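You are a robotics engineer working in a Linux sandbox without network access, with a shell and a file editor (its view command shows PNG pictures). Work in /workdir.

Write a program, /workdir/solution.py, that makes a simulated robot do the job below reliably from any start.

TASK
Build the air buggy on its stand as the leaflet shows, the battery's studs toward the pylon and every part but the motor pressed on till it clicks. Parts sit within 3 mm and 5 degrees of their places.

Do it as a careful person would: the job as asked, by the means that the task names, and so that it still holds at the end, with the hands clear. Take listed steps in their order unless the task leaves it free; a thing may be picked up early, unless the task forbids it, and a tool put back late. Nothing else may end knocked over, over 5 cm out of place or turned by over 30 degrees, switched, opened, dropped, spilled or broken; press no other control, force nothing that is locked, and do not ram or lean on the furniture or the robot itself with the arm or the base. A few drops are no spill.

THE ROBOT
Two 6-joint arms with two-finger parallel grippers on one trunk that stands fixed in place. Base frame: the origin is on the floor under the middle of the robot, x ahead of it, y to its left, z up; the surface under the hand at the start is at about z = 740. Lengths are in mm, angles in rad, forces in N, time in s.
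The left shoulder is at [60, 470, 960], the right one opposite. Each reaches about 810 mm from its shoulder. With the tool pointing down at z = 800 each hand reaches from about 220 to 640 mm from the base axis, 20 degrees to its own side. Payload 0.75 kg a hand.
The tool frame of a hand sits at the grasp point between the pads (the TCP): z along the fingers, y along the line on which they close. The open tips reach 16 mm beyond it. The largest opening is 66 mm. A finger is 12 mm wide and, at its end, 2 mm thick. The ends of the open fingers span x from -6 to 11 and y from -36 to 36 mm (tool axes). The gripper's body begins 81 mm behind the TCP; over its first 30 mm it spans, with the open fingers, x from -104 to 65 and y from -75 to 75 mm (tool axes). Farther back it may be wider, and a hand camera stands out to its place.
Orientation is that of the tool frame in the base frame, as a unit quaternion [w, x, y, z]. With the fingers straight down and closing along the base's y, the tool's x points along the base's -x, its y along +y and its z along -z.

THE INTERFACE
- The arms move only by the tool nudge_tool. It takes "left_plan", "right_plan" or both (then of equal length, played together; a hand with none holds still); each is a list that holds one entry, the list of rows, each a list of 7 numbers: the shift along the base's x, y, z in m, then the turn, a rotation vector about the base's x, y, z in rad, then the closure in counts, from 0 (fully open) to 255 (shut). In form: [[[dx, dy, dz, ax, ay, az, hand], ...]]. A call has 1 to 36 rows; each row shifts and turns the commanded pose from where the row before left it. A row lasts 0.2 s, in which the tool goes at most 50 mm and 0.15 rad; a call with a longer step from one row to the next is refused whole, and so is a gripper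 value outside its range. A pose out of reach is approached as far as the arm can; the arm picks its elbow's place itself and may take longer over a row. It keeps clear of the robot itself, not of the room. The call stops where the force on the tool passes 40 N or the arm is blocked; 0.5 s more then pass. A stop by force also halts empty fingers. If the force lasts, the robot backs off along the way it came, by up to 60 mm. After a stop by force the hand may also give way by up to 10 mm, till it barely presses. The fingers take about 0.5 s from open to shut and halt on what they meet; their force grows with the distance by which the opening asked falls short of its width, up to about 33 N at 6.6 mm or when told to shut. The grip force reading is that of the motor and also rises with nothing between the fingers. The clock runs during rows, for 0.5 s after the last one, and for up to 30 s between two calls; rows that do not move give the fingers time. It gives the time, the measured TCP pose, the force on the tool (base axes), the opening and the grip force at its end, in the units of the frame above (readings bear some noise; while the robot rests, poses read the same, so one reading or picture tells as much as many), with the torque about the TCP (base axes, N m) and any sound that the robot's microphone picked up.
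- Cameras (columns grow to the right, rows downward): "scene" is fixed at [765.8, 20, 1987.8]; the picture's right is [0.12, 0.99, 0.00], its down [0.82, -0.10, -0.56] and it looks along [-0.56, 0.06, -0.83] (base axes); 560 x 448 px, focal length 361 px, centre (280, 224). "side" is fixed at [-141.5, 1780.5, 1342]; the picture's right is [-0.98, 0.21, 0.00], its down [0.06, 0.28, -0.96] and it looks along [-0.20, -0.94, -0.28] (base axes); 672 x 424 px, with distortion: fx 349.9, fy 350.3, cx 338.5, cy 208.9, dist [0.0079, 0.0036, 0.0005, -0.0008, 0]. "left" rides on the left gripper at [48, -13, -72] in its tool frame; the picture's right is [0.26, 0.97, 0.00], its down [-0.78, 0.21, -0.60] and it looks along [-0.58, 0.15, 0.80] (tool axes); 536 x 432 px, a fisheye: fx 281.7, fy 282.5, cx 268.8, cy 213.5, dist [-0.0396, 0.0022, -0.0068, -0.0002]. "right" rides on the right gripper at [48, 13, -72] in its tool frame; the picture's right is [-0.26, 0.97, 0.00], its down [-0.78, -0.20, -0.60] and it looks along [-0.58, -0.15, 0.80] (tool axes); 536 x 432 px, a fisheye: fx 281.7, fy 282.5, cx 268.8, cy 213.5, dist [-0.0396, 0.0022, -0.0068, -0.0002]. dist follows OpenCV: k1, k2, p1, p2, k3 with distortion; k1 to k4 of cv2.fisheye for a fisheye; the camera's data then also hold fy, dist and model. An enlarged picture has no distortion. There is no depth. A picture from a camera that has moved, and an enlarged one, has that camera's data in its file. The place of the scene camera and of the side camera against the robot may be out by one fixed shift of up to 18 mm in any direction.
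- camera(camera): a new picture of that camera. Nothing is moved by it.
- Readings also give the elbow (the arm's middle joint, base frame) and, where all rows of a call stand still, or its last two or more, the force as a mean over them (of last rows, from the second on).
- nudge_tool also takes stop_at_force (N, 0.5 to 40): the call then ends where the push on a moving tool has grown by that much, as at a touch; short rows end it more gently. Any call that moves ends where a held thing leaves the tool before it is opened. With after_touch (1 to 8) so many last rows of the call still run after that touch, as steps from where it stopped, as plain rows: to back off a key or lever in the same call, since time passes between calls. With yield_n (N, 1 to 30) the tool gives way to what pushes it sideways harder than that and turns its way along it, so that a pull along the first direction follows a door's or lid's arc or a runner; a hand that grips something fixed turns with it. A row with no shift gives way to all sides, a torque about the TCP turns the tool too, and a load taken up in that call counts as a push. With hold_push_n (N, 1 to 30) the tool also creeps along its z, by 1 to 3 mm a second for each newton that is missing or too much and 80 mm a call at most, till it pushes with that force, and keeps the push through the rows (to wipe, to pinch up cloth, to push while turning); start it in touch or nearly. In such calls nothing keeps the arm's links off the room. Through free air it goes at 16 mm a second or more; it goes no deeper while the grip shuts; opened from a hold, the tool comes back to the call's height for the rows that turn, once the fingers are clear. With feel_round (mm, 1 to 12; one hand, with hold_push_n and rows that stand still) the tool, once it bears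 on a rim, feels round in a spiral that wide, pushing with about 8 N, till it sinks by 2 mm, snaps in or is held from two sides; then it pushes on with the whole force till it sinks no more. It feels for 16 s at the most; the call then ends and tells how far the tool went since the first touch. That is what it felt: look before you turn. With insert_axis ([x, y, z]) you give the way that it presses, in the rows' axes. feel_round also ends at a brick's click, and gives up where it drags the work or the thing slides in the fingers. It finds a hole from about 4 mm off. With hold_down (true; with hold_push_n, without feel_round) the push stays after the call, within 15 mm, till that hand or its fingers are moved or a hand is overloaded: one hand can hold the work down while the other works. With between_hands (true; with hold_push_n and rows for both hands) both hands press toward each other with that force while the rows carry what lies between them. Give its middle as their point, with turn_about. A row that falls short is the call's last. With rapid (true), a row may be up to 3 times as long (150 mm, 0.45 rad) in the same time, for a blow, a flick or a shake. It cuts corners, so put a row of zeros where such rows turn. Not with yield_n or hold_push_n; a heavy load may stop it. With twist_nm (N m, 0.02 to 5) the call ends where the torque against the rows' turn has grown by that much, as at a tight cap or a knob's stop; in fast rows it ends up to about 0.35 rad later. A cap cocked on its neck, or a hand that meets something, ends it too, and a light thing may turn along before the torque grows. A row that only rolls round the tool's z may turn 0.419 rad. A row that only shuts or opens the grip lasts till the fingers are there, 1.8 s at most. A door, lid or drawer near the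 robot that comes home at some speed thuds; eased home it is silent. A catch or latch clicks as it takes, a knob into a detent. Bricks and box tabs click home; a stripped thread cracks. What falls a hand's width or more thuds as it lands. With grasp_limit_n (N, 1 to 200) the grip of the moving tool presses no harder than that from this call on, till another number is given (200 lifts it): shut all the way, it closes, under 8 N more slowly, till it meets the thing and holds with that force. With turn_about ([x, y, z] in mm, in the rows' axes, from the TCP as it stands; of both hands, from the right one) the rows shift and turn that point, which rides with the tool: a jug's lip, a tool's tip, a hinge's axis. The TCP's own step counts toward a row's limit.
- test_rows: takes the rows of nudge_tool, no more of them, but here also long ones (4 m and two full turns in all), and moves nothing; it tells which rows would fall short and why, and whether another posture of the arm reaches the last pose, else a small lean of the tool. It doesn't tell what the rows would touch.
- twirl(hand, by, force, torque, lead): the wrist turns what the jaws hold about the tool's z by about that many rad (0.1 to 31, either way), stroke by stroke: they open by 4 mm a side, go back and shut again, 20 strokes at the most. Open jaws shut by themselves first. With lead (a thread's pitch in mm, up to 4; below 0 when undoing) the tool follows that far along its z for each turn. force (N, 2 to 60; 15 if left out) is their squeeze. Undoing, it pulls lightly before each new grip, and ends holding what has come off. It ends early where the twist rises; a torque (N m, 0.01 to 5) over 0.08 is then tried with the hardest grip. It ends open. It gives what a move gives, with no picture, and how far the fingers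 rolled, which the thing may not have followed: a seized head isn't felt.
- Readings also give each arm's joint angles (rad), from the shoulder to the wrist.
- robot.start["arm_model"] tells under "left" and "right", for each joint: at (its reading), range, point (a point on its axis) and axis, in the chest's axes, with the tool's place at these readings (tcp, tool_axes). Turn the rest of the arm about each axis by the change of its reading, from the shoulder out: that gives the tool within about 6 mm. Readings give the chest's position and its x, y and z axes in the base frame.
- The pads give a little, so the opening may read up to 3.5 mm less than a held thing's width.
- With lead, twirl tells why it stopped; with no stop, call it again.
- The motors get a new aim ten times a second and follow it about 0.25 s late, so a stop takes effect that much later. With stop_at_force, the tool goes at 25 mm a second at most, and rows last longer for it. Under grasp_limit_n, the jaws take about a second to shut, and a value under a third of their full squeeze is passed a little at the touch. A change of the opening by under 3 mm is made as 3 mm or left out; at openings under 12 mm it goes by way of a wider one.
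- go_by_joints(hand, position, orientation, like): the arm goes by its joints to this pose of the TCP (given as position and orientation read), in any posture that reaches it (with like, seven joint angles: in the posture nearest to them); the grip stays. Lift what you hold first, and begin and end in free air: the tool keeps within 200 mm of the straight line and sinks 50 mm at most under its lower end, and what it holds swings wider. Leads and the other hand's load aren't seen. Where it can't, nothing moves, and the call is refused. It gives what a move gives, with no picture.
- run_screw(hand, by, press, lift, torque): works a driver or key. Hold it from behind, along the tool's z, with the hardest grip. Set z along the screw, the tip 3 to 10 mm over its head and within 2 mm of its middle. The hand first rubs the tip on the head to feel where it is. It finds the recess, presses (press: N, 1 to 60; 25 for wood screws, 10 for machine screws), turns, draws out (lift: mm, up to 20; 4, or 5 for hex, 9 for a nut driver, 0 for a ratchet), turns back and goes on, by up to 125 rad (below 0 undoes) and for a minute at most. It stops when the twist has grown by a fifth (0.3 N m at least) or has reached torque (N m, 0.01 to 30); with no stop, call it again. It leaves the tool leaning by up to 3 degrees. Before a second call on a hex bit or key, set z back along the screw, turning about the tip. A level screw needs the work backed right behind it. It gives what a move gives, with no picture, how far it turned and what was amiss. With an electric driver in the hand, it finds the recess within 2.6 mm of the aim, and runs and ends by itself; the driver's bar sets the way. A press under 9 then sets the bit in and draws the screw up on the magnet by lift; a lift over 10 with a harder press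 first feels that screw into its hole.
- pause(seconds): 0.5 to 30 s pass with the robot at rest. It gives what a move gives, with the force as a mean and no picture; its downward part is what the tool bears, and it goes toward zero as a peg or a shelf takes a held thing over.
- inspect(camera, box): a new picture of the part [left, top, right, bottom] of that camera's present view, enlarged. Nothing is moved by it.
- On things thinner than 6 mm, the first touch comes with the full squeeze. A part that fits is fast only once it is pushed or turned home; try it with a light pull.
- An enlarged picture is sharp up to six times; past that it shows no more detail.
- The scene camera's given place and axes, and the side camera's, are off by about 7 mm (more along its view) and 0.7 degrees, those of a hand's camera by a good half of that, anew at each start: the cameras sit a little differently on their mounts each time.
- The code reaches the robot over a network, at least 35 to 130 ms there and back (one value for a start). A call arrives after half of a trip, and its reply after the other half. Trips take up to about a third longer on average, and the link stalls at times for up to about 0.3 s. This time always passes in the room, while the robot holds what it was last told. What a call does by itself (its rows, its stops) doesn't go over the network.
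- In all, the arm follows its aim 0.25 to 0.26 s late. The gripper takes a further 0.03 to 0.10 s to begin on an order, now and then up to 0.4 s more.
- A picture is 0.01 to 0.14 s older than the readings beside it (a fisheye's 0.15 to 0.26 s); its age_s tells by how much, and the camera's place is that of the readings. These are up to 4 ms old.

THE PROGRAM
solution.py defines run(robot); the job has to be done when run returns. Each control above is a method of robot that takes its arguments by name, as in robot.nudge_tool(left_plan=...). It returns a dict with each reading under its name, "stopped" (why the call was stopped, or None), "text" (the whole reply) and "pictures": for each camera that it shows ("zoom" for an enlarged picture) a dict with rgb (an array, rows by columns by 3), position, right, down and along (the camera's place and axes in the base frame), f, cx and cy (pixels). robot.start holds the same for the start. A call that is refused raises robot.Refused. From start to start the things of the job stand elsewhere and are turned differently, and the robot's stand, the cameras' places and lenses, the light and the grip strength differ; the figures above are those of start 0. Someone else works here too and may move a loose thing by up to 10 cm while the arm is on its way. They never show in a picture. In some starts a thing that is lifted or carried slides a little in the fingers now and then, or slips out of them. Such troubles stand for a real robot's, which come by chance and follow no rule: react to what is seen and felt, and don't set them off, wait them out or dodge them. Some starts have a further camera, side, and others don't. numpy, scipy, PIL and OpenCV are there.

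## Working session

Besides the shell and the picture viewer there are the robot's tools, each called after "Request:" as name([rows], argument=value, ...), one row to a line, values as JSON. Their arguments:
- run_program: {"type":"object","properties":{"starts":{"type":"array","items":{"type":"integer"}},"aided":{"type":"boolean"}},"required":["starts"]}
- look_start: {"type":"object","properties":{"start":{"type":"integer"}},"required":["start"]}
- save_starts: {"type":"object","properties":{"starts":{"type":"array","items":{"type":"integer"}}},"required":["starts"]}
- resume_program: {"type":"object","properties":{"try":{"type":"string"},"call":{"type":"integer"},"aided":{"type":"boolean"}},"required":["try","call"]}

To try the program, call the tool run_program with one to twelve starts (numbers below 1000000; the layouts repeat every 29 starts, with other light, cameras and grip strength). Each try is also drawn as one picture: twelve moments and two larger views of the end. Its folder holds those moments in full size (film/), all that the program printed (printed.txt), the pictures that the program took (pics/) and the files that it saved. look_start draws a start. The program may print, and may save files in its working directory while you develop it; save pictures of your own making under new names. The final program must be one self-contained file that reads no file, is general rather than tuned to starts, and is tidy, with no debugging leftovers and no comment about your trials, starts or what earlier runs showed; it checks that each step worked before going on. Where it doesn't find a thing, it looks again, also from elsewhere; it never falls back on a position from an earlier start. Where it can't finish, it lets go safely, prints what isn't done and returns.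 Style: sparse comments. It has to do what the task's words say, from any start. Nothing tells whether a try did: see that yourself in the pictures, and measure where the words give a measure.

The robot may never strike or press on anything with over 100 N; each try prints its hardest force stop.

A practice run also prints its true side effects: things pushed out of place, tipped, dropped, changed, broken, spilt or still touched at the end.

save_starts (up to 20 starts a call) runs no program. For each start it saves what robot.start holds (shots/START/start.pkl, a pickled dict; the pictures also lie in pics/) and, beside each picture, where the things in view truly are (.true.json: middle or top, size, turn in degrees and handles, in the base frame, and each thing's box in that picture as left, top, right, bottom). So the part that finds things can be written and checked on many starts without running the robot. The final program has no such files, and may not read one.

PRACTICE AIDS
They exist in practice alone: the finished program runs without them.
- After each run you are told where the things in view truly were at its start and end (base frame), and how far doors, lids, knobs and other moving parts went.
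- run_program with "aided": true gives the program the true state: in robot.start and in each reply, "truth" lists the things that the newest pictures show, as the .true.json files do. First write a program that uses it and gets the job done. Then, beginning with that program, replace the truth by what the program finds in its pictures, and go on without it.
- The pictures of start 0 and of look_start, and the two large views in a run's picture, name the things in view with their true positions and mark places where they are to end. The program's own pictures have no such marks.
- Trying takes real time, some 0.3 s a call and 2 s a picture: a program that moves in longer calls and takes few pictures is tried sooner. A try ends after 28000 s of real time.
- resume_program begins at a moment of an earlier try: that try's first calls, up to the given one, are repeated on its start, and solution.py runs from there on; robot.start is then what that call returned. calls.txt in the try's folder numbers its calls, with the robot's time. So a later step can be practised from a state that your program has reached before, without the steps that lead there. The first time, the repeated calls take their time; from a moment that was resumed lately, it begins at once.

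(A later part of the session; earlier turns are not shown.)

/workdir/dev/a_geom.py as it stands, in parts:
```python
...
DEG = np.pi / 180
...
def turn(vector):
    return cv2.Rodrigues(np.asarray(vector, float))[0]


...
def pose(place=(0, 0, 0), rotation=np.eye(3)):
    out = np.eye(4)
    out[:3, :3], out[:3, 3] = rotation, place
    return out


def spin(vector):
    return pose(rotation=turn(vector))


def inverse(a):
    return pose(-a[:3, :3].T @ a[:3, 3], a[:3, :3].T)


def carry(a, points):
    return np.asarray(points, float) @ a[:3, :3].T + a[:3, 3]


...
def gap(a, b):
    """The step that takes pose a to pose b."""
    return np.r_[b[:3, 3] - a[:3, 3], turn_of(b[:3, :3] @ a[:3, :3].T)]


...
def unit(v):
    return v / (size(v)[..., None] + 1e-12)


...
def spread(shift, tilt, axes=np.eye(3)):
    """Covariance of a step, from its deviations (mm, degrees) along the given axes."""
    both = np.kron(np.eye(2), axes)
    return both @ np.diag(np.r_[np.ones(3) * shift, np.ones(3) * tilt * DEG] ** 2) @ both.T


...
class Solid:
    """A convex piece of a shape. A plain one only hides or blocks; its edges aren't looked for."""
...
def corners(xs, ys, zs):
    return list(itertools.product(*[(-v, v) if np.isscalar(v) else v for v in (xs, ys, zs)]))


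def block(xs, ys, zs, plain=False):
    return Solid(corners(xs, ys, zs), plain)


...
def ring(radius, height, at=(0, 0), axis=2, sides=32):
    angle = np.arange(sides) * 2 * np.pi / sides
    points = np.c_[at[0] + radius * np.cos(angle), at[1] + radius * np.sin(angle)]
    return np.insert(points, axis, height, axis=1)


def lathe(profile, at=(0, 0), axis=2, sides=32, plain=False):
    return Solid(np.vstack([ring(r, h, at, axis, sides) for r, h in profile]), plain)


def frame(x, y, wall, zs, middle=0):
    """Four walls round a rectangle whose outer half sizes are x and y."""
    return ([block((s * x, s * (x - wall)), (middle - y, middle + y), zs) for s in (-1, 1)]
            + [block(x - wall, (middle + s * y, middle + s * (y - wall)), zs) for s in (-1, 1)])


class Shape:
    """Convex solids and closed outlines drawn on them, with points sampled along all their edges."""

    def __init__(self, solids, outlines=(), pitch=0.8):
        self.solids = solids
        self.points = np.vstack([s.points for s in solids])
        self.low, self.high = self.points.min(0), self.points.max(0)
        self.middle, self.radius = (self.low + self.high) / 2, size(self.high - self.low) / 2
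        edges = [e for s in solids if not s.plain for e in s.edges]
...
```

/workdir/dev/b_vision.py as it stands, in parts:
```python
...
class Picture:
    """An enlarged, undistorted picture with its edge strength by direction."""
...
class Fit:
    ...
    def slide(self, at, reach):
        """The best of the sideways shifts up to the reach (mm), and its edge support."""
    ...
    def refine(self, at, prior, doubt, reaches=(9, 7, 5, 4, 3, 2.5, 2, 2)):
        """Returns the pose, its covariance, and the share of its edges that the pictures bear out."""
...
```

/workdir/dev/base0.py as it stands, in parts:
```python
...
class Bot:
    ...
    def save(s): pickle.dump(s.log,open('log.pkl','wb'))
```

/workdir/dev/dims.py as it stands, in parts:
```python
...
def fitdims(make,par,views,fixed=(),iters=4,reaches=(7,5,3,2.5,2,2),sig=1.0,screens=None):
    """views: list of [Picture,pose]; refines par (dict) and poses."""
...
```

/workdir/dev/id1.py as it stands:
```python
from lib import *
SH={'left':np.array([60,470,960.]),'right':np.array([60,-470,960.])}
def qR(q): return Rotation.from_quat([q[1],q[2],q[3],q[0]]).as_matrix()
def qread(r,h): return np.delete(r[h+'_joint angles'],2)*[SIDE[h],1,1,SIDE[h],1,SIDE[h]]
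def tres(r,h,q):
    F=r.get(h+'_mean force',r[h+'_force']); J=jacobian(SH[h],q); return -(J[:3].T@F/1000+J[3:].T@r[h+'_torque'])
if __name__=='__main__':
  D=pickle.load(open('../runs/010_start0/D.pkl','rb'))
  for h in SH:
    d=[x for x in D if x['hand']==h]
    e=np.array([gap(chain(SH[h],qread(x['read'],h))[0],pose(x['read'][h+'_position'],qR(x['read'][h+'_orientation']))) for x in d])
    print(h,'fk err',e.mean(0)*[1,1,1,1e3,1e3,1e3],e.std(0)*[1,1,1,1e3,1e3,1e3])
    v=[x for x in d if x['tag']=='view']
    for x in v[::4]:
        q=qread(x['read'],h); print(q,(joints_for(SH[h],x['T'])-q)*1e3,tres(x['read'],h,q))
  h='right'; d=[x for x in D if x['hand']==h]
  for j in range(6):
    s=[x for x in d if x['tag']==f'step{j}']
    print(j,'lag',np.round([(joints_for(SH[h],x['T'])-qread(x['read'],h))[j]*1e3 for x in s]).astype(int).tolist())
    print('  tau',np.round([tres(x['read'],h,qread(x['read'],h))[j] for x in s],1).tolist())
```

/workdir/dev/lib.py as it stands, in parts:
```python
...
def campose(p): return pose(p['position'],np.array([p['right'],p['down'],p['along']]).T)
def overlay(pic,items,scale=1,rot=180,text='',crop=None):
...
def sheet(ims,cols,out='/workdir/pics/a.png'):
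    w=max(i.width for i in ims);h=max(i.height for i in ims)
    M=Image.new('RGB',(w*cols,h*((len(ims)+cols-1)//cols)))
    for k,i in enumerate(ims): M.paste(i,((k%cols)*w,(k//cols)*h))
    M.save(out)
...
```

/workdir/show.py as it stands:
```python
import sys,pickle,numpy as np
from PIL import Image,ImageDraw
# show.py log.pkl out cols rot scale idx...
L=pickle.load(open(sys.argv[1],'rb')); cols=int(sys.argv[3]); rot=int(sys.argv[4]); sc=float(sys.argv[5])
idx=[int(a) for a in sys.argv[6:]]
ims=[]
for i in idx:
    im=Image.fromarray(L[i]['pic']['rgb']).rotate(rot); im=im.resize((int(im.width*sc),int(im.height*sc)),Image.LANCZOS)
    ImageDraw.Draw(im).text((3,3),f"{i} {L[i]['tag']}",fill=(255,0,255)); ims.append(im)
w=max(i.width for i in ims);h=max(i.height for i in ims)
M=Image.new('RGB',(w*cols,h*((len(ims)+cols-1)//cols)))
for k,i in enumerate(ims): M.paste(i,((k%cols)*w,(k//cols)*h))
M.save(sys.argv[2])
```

View /workdir/pics/a.png

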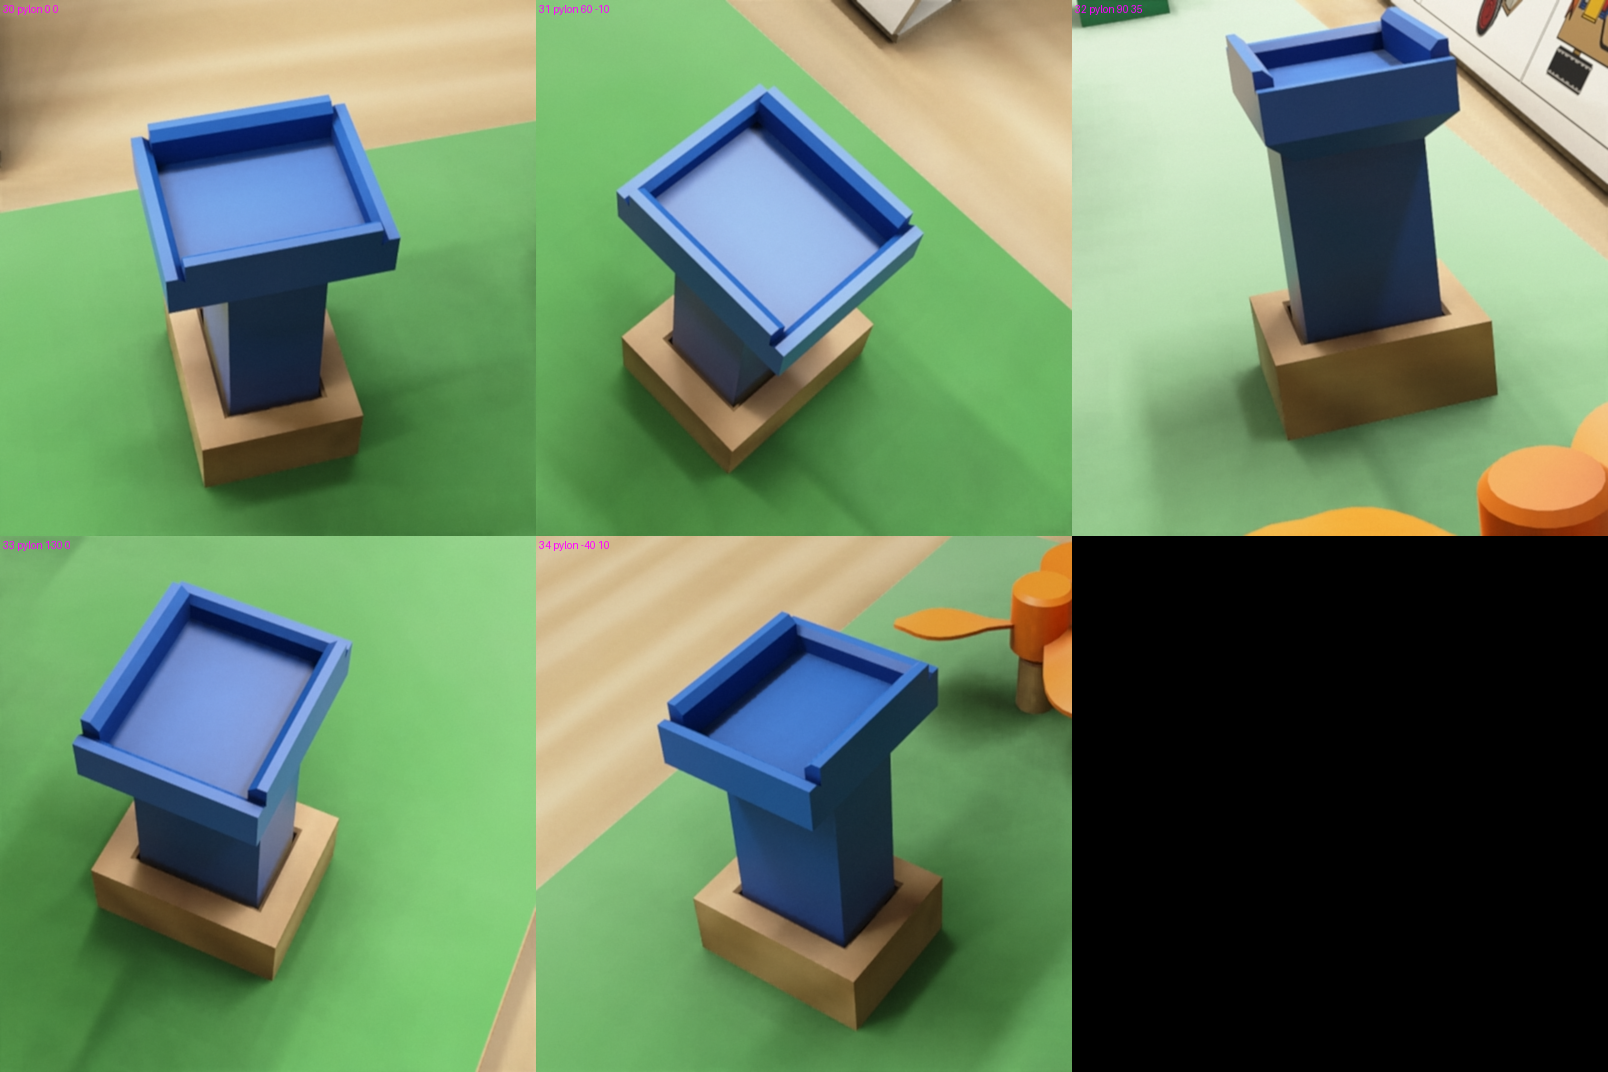

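View /workdir/pics/b.png

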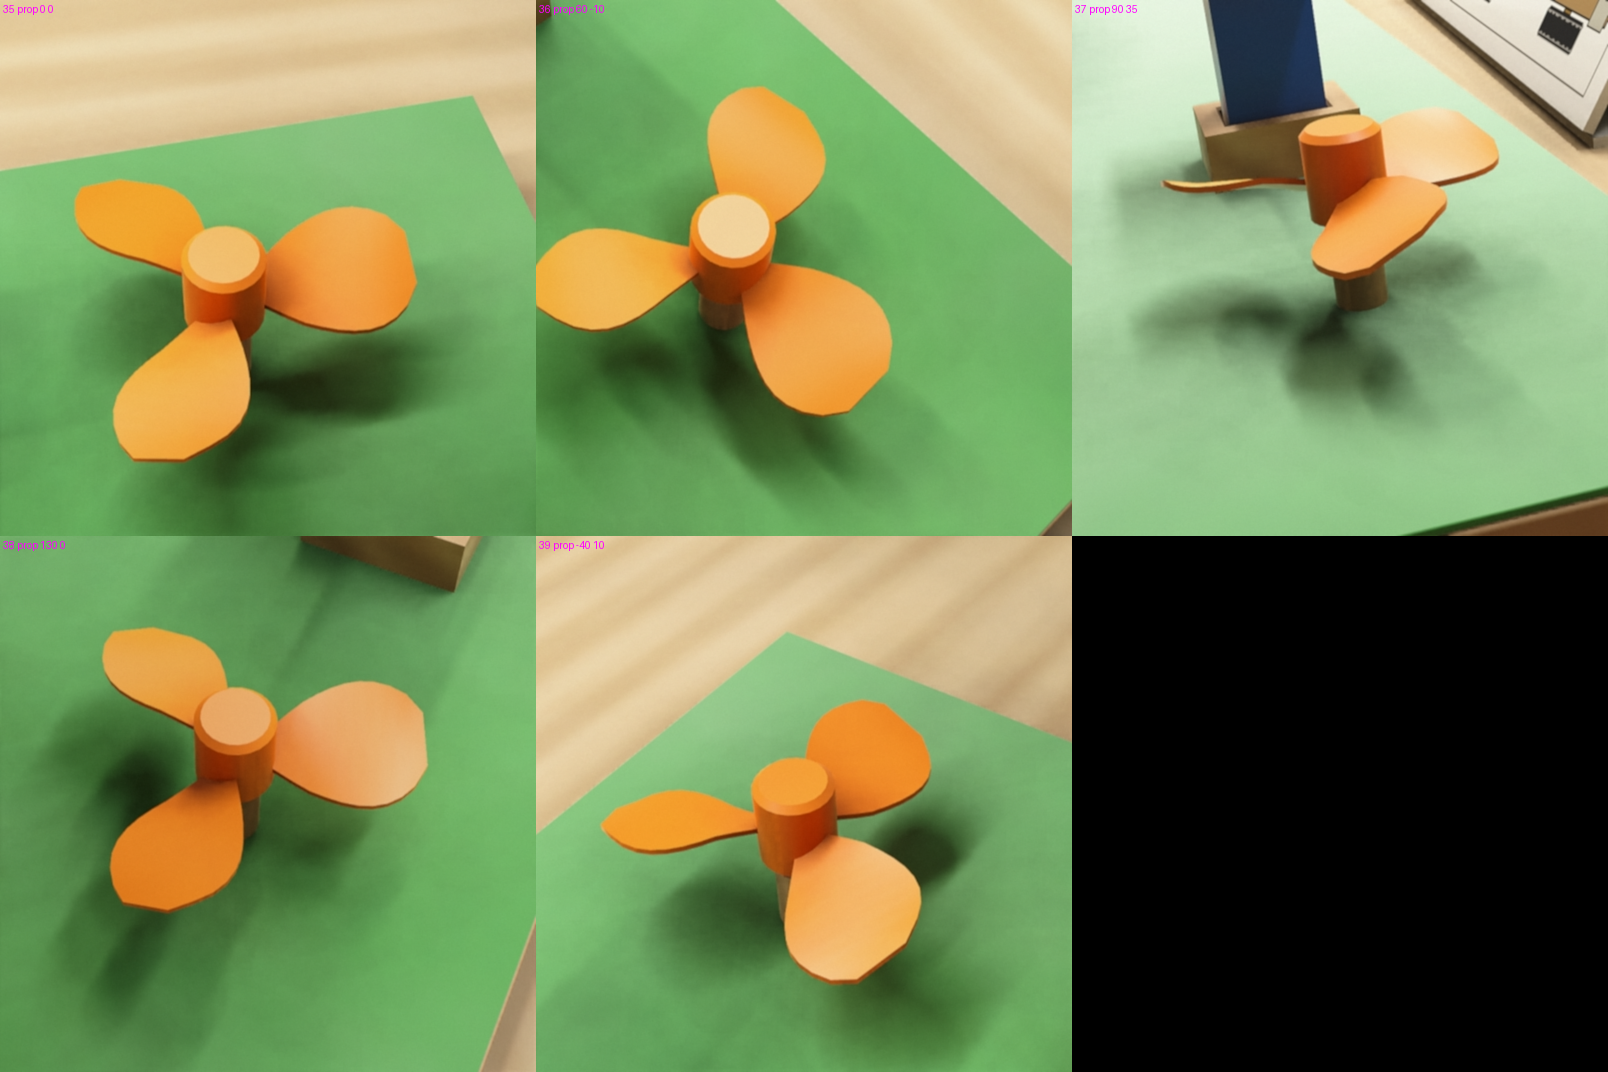

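```bash
cd /workdir/dev && cat > fit_pp.py <<'EOF'
from dims import *
import sys
L10=pickle.load(open('/workdir/runs/010_start0/log.pkl','rb'))
L6=pickle.load(open('/workdir/runs/006_start0/log.pkl','rb'))
def wall(outer,inner,across,low,high,ch,axis):
    s=np.sign(outer); sec=[(outer,low),(outer,high),(inner+s*ch,high),(inner,high-ch),(inner,low)]
    return Solid([((a,b,z) if axis==0 else (b,a,z)) for a,z in sec for b in across])
def pylon(px,py,z1,z2,x,y,zf,ze,zs,ys,xi,yi,c,ce,hx,hy,hz,ix,iy):
    return Shape([block(px,py,(0,z1)),Solid(corners(px,py,[z1])+corners(x,y,(z2,zf)))]
      +[wall(s*x,s*xi,(-ys,ys),zf,zs,c,0) for s in(-1,1)]+[wall(s*y,s*yi,(-x,x),zf,ze,ce,1) for s in(-1,1)]+[block(hx,hy,(0,hz))],[([(-ix,-iy,hz),(ix,-iy,hz),(ix,iy,hz),(-ix,iy,hz)],Z)])
R_=[6,9,13,17,21,24.5,27.3]
def prop(r,h,b,zc,rt,ct,at,**k):
    O=[]
    for j in range(3):
        st=[(R_[i],k[f'c{i}'],k[f'a{i}']) for i in range(7)]+[(rt,ct,at)]
        line=[(c,-rr,zc+a) for rr,c,a in st]+[(-c,-rr,zc-a) for rr,c,a in st[::-1]]
        O.append((carry(spin(Z*j*2*np.pi/3),line),Z))
    return Shape([lathe([(r,0),(r,h-b),(r-b,h)])],O)
M={'pylon':(pylon,dict(px=10.3,py=7.2,z1=39,z2=44,x=13,y=15.5,zf=47,ze=51,zs=53,ys=12.8,xi=10.4,yi=13,c=1.2,ce=1.2,hx=15.4,hy=12.6,hz=12,ix=11.4,iy=8.4),[520,-140,765],('y',)),
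'prop':(prop,dict(r=6,h=16,b=1.2,zc=6.5,rt=29,ct=2.5,at=.9,**{f'c{i}':c for i,c in enumerate([3,5,7.8,9.2,9,7.8,5.5])},**{f'a{i}':a for i,a in enumerate([2.4,3.6,4.6,4.8,4,3,2])}),[520,-220,777],('h',))}
name=sys.argv[1]; mk,par,c,fx=M[name]; sh=mk(**par); views=[]
for l in L10+L6:
    if l['tag'].startswith(name) and l['tag']!='pylon 0 -25':
        pic=Picture(l['pic']); f=Fit([pic],sh); best=None
        for yaw in ((0,) if name=='pylon' else range(-20,21,5)):
          for s in (0.91,0.94,0.97,1,1.03,1.06):
            T1=inverse(campose(l['pic']))@pose(c,turn(Z*yaw*DEG)); T1[:3,3]*=s
            a,v=f.slide(T1,22)
            if best is None or v>best[1]: best=a,v
        a,_,s=f.refine(best[0],best[0],spread(4,3)); views.append([pic,a,(),campose(l['pic'])])
sh=fitdims(mk,par,views,fixed=fx,iters=10,reaches=(10,9,7,6,5,4,3,2.5,2))
for v in views: print(gap(pose(c),v[3]@v[1])*[1,1,1,57,57,57])
sheet([overlay(v[0],[(Fit([v[0]],sh),v[1],(0,255,255) if name=='pylon' else (0,0,255))],2,crop=400) for v in views],4,f'/workdir/pics/{name}.png')
EOF
python fit_pp.py pylon; python fit_pp.py prop; cd ../pics; python -c "
from PIL import Image
a=Image.open('pylon.png');b=Image.open('prop.png');M=Image.new('RGB',(a.width,a.height+b.height));M.paste(a,(0,0));M.paste(b,(0,a.height));M.save('a.png')"
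```

```text
[0.9  0.5  0.52 0.89 0.87 0.82 0.91]
px=10.07(0.03), py=7.02(0.03), z1=40.17(0.18), z2=44.04(0.11), x=12.88(0.03), zf=47.08(0.12), ze=50.88(0.13), zs=53.10(0.13), ys=12.97(0.05), xi=10.29(0.02), yi=12.90(0.03), c=1.23(0.02), ce=1.03(0.02), hx=15.72(0.03), hy=12.70(0.03), hz=11.98(0.06), ix=11.18(0.05), iy=8.17(0.04)
[-2.66  2.77 -1.33  1.95  2.2  -0.01]
[-4.56  4.53 -2.49  1.16  0.01 -0.52]
[ 2.33  1.51  9.31  0.78  1.12 -0.43]
[-8.7  -1.12  4.16  2.04  2.94  0.22]
[-0.84 -1.29 -3.25  1.16  2.32  0.16]
[-2.46 -2.09 -3.    1.19  2.02 -0.68]
[-4.45  1.7   4.33  2.34  2.04 -0.35]
[0.83 0.83 0.74 0.83 0.79 0.91 0.83 0.85]
r=6.23(0.04), b=1.04(0.03), zc=7.15(0.06), rt=29.55(0.15), ct=3.68(0.10), at=1.84(0.08), c0=3.11(0.08), c1=5.10(0.05), c2=7.50(0.04), c3=9.28(0.05), c4=9.81(0.07), c5=8.73(0.11), c6=6.61(0.17), a0=1.51(0.10), a1=2.61(0.07), a2=3.09(0.07), a3=3.00(0.07), a4=3.01(0.08), a5=3.01(0.08), a6=3.01(0.09)
[ 0.84  7.48 -4.71  2.22  1.93 -0.45]
[-5.69 10.82 -3.58  2.67  2.67 -0.39]
[ 4.29  9.62 10.58  3.12  0.49 -0.76]
[-8.64  7.39  0.72  2.38  2.63 -0.2 ]
[ 1.44  0.38 -6.42  1.31  2.03 -0.48]
[ 0.42 11.28 -1.53  3.37  1.85  0.64]
[ 2.47  2.66 -5.34  1.43  1.72 -0.98]
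[-1.6  10.84  2.15  2.71  1.65 -0.57]
```

View /workdir/pics/a.png

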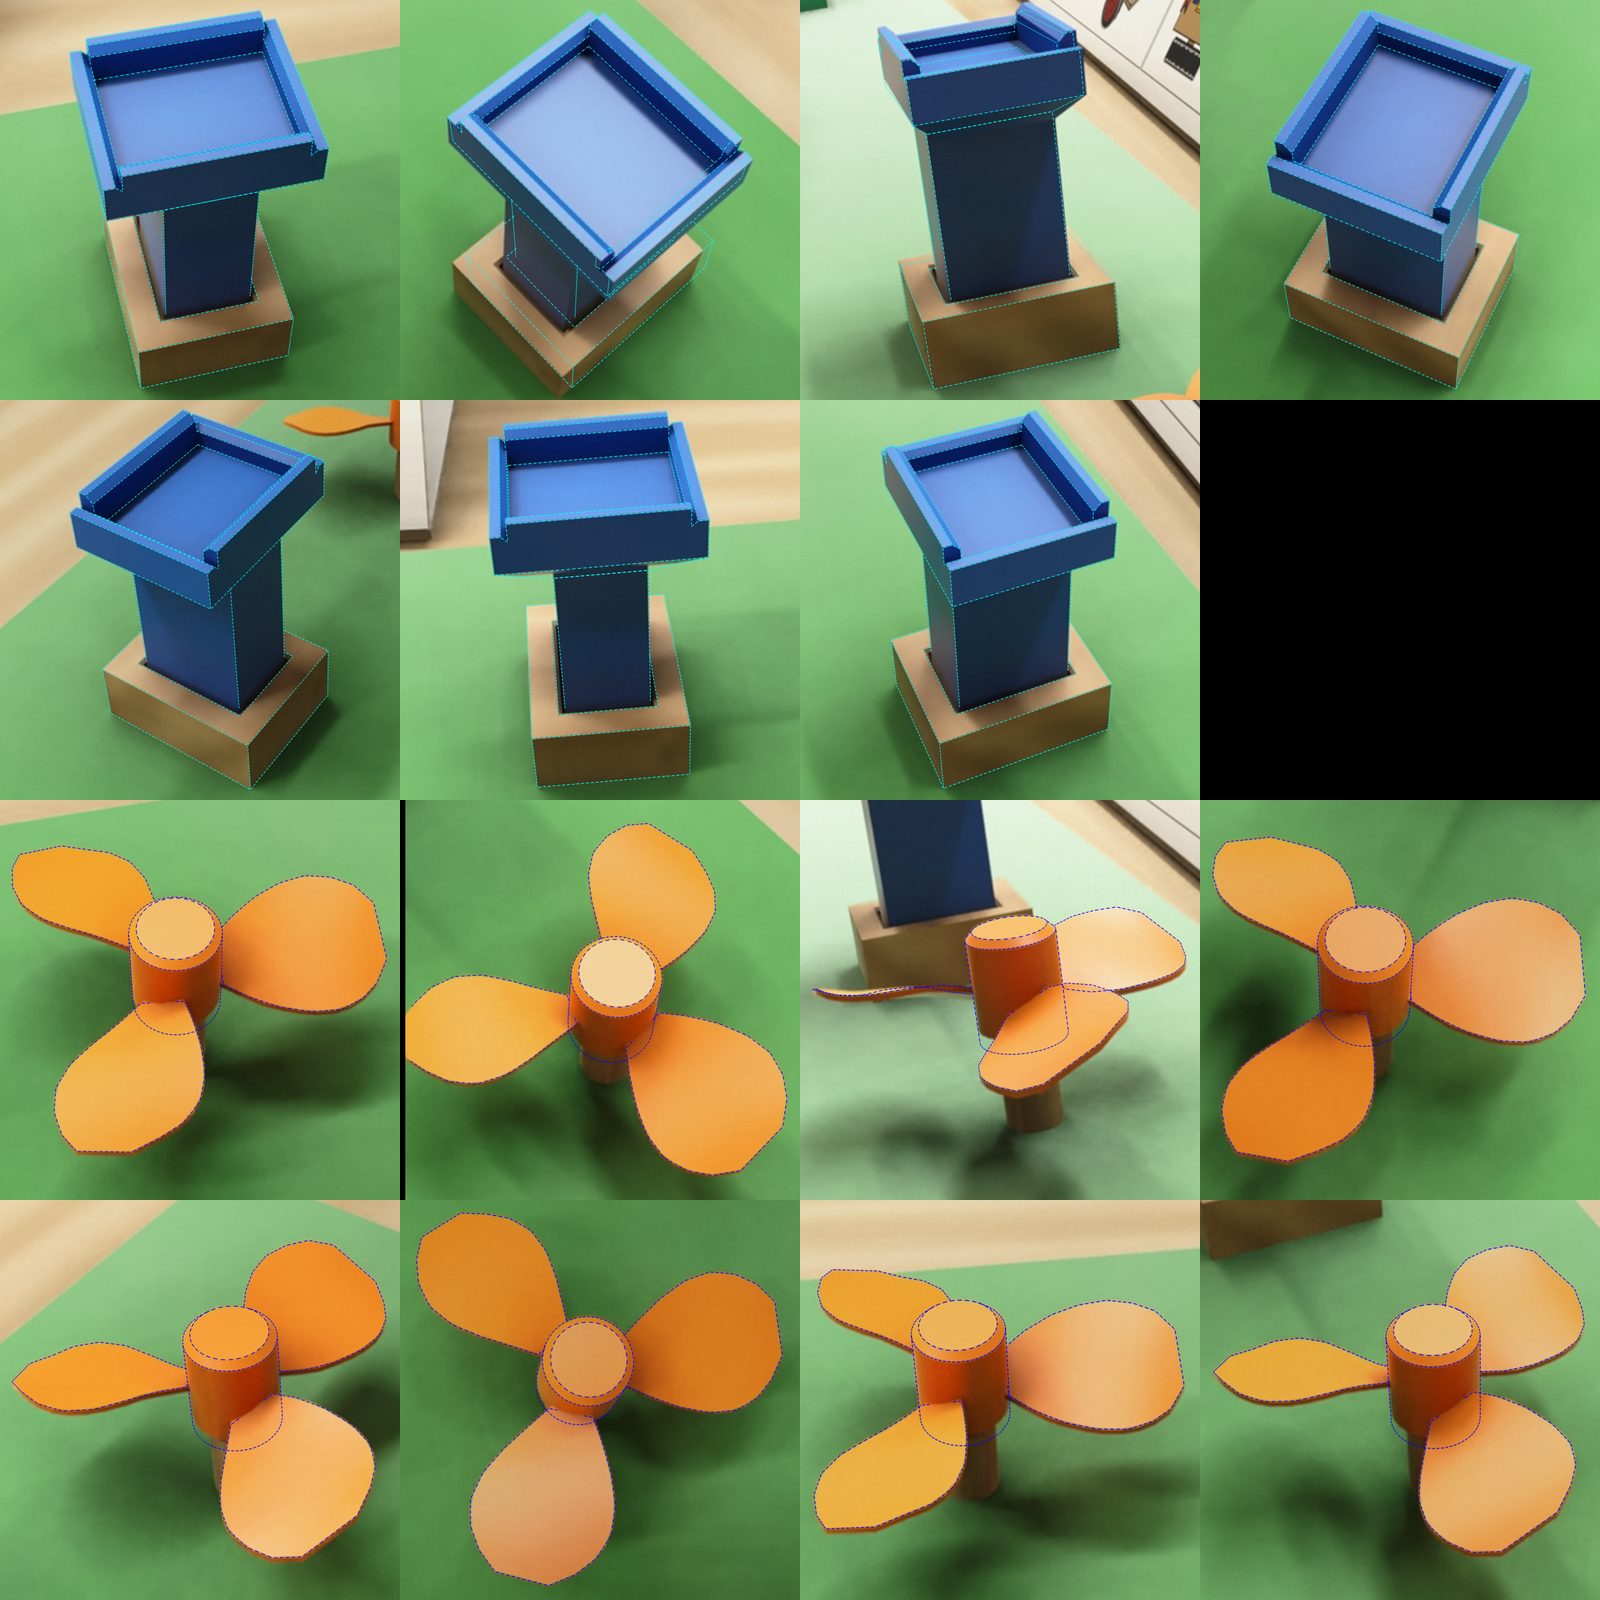

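```bash
cd /workdir && python - <<'EOF'
import json
d=json.load(open('shots/0/pics/000_scene.true.json')) if __import__('os').path.exists('shots/0/pics/000_scene.true.json') else None
import glob; print(glob.glob('shots/0/**',recursive=True))
for t in (d['things'] if isinstance(d,dict) and 'things' in d else d): print(t)
EOF
python show.py runs/006_start0/log.pkl pics/a.png 3 180 1 33 35 37 32 34 38
```

```text
['shots/0/', 'shots/0/start.pkl', 'shots/0/pics', 'shots/0/pics/000_scene.png', 'shots/0/pics/000_left.json', 'shots/0/pics/000_left.png', 'shots/0/pics/000_side.true.json', 'shots/0/pics/000_scene.json', 'shots/0/pics/000_scene.true.json', 'shots/0/pics/000_right.true.json', 'shots/0/pics/000_right.png', 'shots/0/pics/000_left.true.json', 'shots/0/pics/000_side.json', 'shots/0/pics/000_right.json', 'shots/0/pics/000_side.png']
{'name': 'buggy motor', 'centre': [450.0, -130.0, 780.0], 'size': [20.0, 15.0, 34.0], 'yaw': 0.0, 'tilt': 90, 'foot_top_z': [773.0, 788.0], 'box': [217, 356, 228, 363]}
{'name': 'buggy wheel', 'centre': [335.0, 277.0, 786.0], 'size': [42.0, 42.0, 13.0], 'yaw': -90.0, 'tilt': 90, 'foot_top_z': [763.0, 809.0], 'box': [334, 306, 346, 313]}
{'name': 'buggy wheel', 'centre': [335.0, 201.0, 786.0], 'size': [42.0, 42.0, 13.0], 'yaw': -90.0, 'tilt': 90, 'foot_top_z': [763.0, 809.0], 'box': [312, 308, 325, 316]}
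{'name': 'buggy wheel', 'centre': [397.0, 277.0, 786.0], 'size': [42.0, 42.0, 13.0], 'yaw': -90.0, 'tilt': 90, 'foot_top_z': [763.0, 809.0], 'box': [338, 323, 351, 331]}
{'name': 'buggy wheel', 'centre': [397.0, 201.0, 786.0], 'size': [42.0, 42.0, 13.0], 'yaw': -90.0, 'tilt': 90, 'foot_top_z': [763.0, 809.0], 'box': [315, 326, 328, 334]}
{'name': 'motor pylon', 'centre': [520.0, -140.0, 791.0], 'size': [31.0, 26.0, 53.0], 'yaw': -90.0, 'tilt': 0, 'foot_top_z': [765.0, 818.0], 'box': [213, 375, 224, 387]}
{'name': 'motor clamp', 'centre': [450.0, -215.0, 773.0], 'size': [16.0, 31.0, 17.0], 'yaw': -90.0, 'tilt': 0, 'foot_top_z': [765.0, 782.0], 'box': [193, 357, 199, 369]}
{'name': 'buggy propeller', 'centre': [520.0, -220.0, 785.0], 'size': [48.0, 53.0, 16.0], 'yaw': -90.0, 'tilt': 0, 'foot_top_z': [777.0, 793.0], 'box': [186, 376, 202, 395]}
{'name': 'purple block battery', 'centre': [375.0, -145.0, 774.0], 'size': [48.0, 26.0, 17.0], 'yaw': -90.0, 'tilt': 0, 'foot_top_z': [765.0, 782.0], 'box': [210, 332, 225, 342]}
{'name': 'buggy cab', 'centre': [500.0, 240.0, 788.0], 'size': [59.0, 37.0, 47.0], 'yaw': -90.0, 'tilt': 0, 'foot_top_z': [765.0, 812.0], 'box': [329, 354, 350, 369]}
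{'name': 'roof beacon', 'centre': [385.0, -225.0, 783.0], 'size': [14.0, 14.0, 32.0], 'yaw': -90.0, 'tilt': 0, 'foot_top_z': [766.0, 799.0]}
{'name': 'buggy switch', 'centre': [315.0, -140.0, 780.0], 'size': [16.0, 26.0, 27.0], 'yaw': -90.0, 'tilt': 0, 'foot_top_z': [766.0, 793.0], 'box': [216, 314, 221, 323]}
{'name': 'buggy bumper', 'centre': [320.0, -215.0, 772.0], 'size': [14.0, 60.0, 14.0], 'yaw': 0.0, 'tilt': 0, 'foot_top_z': [765.0, 779.0], 'box': [187, 320, 206, 327]}
{'name': 'front right axle', 'centre': [398.0, -33.0, 787.0], 'moves': 'turns', 'axis': [-1.0, 0.0, 0.0], 'pivot': [402.0, -33.0, 787.0], 'now': 0.0, 'shut_open': [0.0, 360.0]}
{'name': 'buggy chassis', 'centre': [430.0, 18.0, 795.0], 'size': [183.0, 56.0, 28.0], 'yaw': -90.0, 'tilt': 0, 'foot_top_z': [781.0, 809.0], 'box': [239, 334, 297, 358]}
{'name': 'rear right axle', 'centre': [398.0, 83.0, 787.0], 'moves': 'turns', 'axis': [-1.0, 0.0, 0.0], 'pivot': [402.0, 83.0, 787.0], 'now': 0.0, 'shut_open': [0.0, 360.0]}
```

View /workdir/pics/a.png

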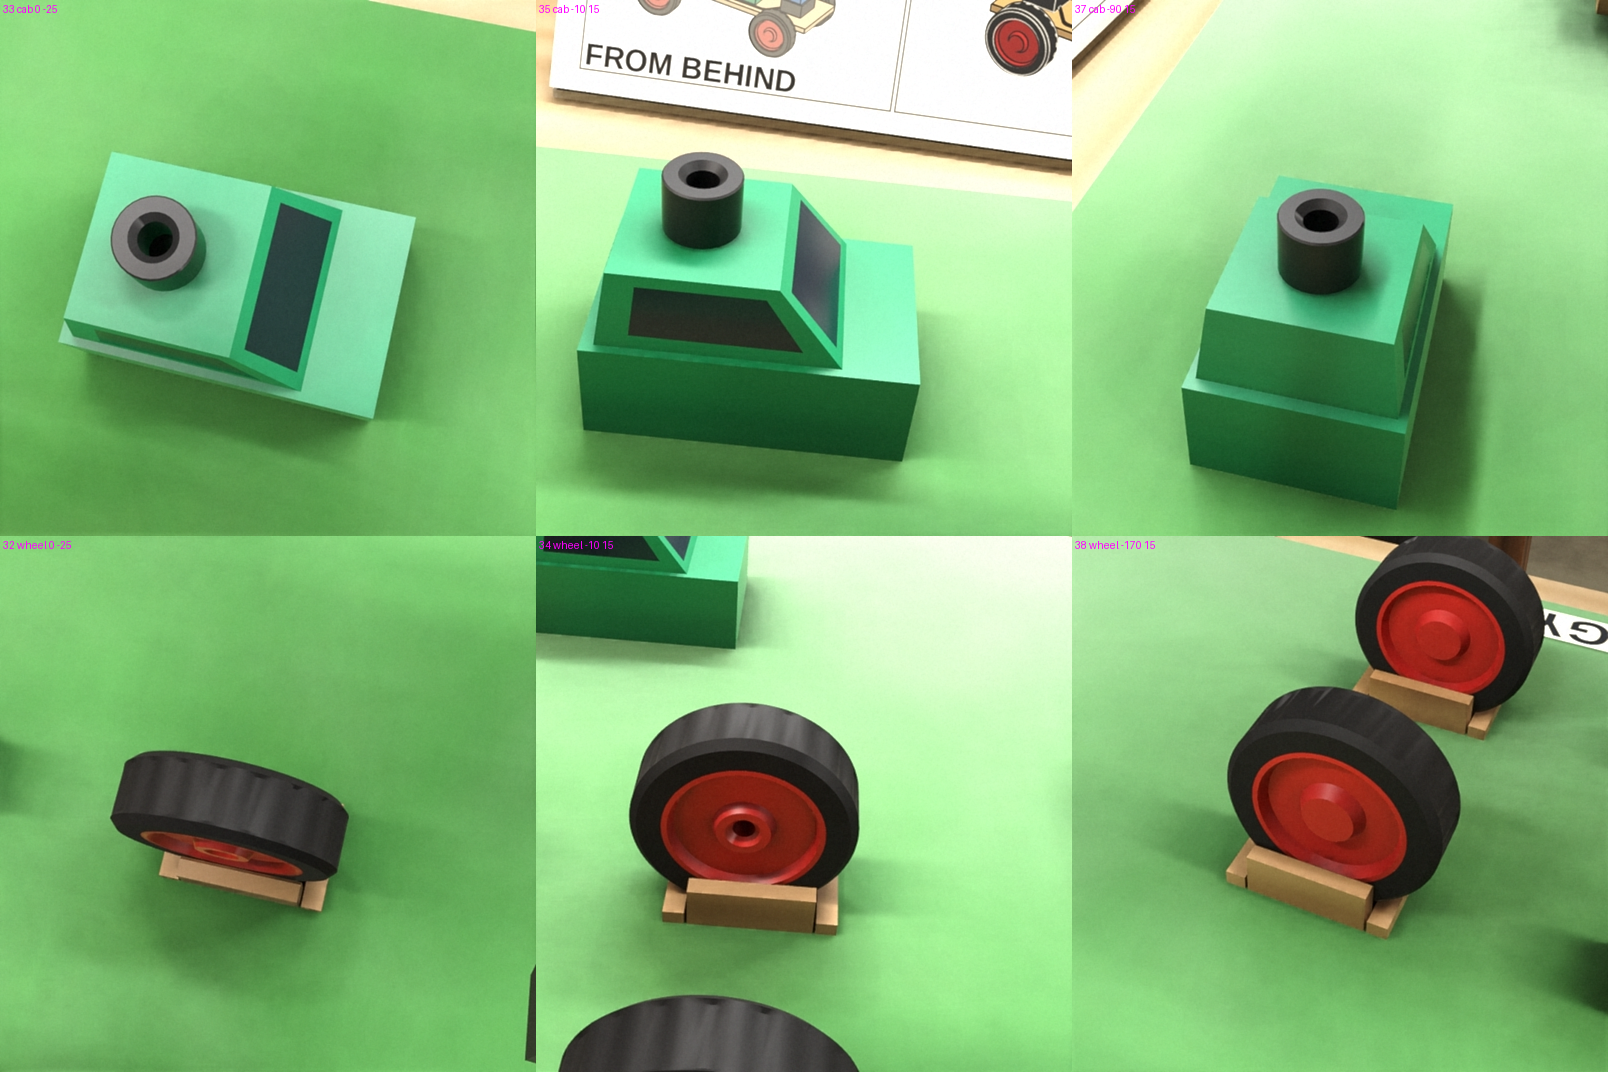

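```bash
cd /workdir/dev && cat > fit_cab.py <<'EOF'
from dims import *
L6=pickle.load(open('/workdir/runs/006_start0/log.pkl','rb'))
def cab(x,y,h,x1,a1,b1,x2,a2,b2,h2,sy,sr,sh,so,si,fx0,fx1,fz0,fz1,wa0,wa1,wb0,wb1,wz0,wz1):
    t=lambda z:(z-h)/(h2-h)
    fy=lambda z:a1+(a2-a1)*t(z)-.15; sx=lambda z:x1+(x2-x1)*t(z)+.12
    O=[(ring(so,sh,(0,sy)),Z),([(-fx0,fy(fz0),fz0),(fx0,fy(fz0),fz0),(fx1,fy(fz1),fz1),(-fx1,fy(fz1),fz1)],unit(np.array([0,-(h2-h),a2-a1])))]
    O+=[([(s*sx(z),b,z) for b,z in((wa0,wz0),(wb0,wz0),(wb1,wz1),(wa1,wz1))],unit(np.array([s*(h2-h),0,x1-x2]))) for s in(-1,1)]
    return Shape([block(x,y,(0,h)),Solid(corners(x1,(a1,b1),[h])+corners(x2,(a2,b2),[h2])),lathe([(sr,h2),(sr,sh)],(0,sy))],O)
def wheel(r,w,b,br,rr,rx,ri,rix,hr,hx,hole,cr,cx):
    return Shape([lathe([(r-br,-w),(r,-w+b),(r,w-b),(r-br,w)],axis=0,sides=48),block(9,(-12,12),(-21,-13),True)],
      [(ring(rr,-w-rx,axis=0),-X),(ring(rr,w+rx,axis=0),X),(ring(hr,-w-hx,axis=0),-X),(ring(hole,-w-hx,axis=0),-X),(ring(cr,w+cx,axis=0),X)])
par=dict(x=18.66,y=29.5,h=21,x1=17,a1=-16,b1=27.5,x2=15,a2=-5.5,b2=25,h2=36,sy=11,sr=7,sh=47,so=4.2,si=2.4,fx0=14,fx1=12.7,fz0=23,fz1=34,wa0=-9,wa1=-3,wb0=21,wb1=20,wz0=24,wz1=33.5)
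P=pickle.load(open('/tmp/cab.pkl','rb')) if os.path.exists('/tmp/cab.pkl') else None
views=[[Picture(l['pic']),p] for l,p in zip([l for l in L6 if l['tag'].startswith('cab')],P)]
sh=fitdims(cab,par,views,fixed=('y','si'),iters=10,reaches=(6,6,5,5,4,4,3,2.5,2),sig=2)
sheet([overlay(v[0],[(Fit([v[0]],sh),v[1],(255,0,0))],2,crop=500) for v in views],3)
EOF
python fit_cab.py
cat > id3.py <<'EOF'
from id1 import *
import fit_ch_model as fm
EOF
cat > c_models.py <<'EOF'


# ---------------------------------------------------------------- the kit

def chassis_solids():
    solids = [block(28, (-98, 85), (-4.6, 0)), *frame(16, 26.8, 2.5, 0, 8, 1.2), *frame(13.2, 10.2, 2.8, 0, 12, 1.2, 62)]
    for s in (-1, 1):
        solids += [lathe([(2.5, 0), (2.5, 9.2), (1.7, 10)], (s * 16, -89)), lathe([(6.8, 0), (6.8, 11)], (s * 7, -54))]
        for y in (-58, 58):
            solids += [lathe([(2, s * 30), (2, s * 39.4), (1.4, s * 40)], (y, -10), 0), lathe([(4, s * 28), (4, s * 30)], (y, -10), 0),
                       block((s * 24, s * 28), (y - 7, y + 7), (-15, -4.6), True)]
        solids.append(block((s * 29, s * 35), 26, (-4, 1), True))
    return solids + [block(38, 30, (-32, -4.6), True), block(23, 50, (-32, -4.6), True)]


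CHASSIS = Shape(chassis_solids(), [(ring(3.37, 11, (s * 7, -54)), Z) for s in (-1, 1)])
EOF
python - <<'EOF'
import re
s=open('/workdir/dev/a_geom.py').read()
a=s.index('def frame('); b=s.index('class Shape')
s=s[:a]+'''def walls(axis, outer, thick, half, low, high, chamfer, middle=0):
    """Two facing walls across the x or y axis, with their inner top edges chamfered."""
    inner = outer - thick
    section = [(outer, low), (outer, high), (inner + chamfer, high), (inner, high - chamfer), (inner, low)]
    return [Solid(np.array([(s * a, b, z) if axis == 0 else (b, s * a, z) for a, z in section for b in (-half, half)]) + middle * Y)
            for s in (-1, 1)]


def frame(x, y, thick, *heights):
    return walls(0, x, thick, y, *heights) + walls(1, y, thick, x, *heights)


'''+s[b:]
open('/workdir/dev/a_geom.py','w').write(s)
EOF
cat > id3.py <<'EOF'
from id1 import *
import time
L=[l for l in pickle.load(open('../runs/010_start0/log.pkl','rb')) if l['tag']=='chassis']
C=pose([430,25,797]); out=[]; ims=[]; t0=time.time()
for l in L:
    pic=Picture(l['pic']); f=Fit([pic],CHASSIS); cand=[]
    for s in (0.94,0.97,1,1.03,1.06):
      for yaw in (-2,0,2):
        T1=inverse(campose(l['pic']))@C@spin(Z*yaw*DEG); T1[:3,3]*=s
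        cand.append(f.slide(T1,25))
    cand.sort(key=lambda c:-c[1])
    a,cov,s=max((f.refine(c[0],c[0],spread(5,4)) for c in cand[:3]),key=lambda r:r[2])
    a,cov,s=f.refine(a,a,spread(5,4),reaches=(4,3,2,2))
    out.append(dict(hand=l['hand'],read=l['read'],T=l['T'],cam=campose(l['pic']),at=a,cov=cov,score=s)); ims.append(overlay(pic,[(f,a,(0,0,255))],1.4,text='%.2f'%s))
print(time.time()-t0,np.array([o['score'] for o in out]))
pickle.dump(out,open('/workdir/dev/camfits.pkl','wb')); sheet([ims[1],ims[40]],2,'/workdir/pics/b.png')
EOF
python id3.py; cd ../pics; python -c "
from PIL import Image
a=Image.open('a.png');b=Image.open('b.png');M=Image.new('RGB',(a.width,a.height+b.height));M.paste(a,(0,0));M.paste(b,(0,a.height));M.save('a.png')"
```

```text
[0.81 0.86 0.86]
x=18.66(0.04), h=21.00(0.11), x1=17.06(0.05), a1=-16.01(0.06), b1=27.08(0.08), x2=15.06(0.04), a2=-6.11(0.10), b2=25.09(0.07), h2=36.04(0.14), sy=11.03(0.09), sr=6.94(0.03), sh=47.13(0.15), so=4.20(0.05), fx0=14.01(0.20), fx1=12.79(0.32), fz0=23.18(0.15), fz1=36.19(0.18), wa0=-9.03(0.30), wa1=-2.04(0.29), wb0=21.03(0.25), wb1=20.02(0.25), wz0=23.91(0.14), wz1=33.91(0.16)
34.905752658843994 [0.74 0.74 0.78 0.69 0.8  0.77 0.64 0.75 0.81 0.72 0.8  0.77 0.76 0.79 0.79 0.78 0.73 0.78 0.75 0.79 0.77 0.79 0.8  0.73 0.8  0.78 0.76 0.8  0.77 0.79 0.79 0.76 0.81
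 0.76 0.76 0.84 0.83 0.77 0.73 0.82 0.71 0.67 0.86 0.86 0.86 0.84 0.81 0.73 0.78 0.77 0.79 0.73 0.7  0.64 0.68 0.76 0.77 0.85 0.8  0.83]
```

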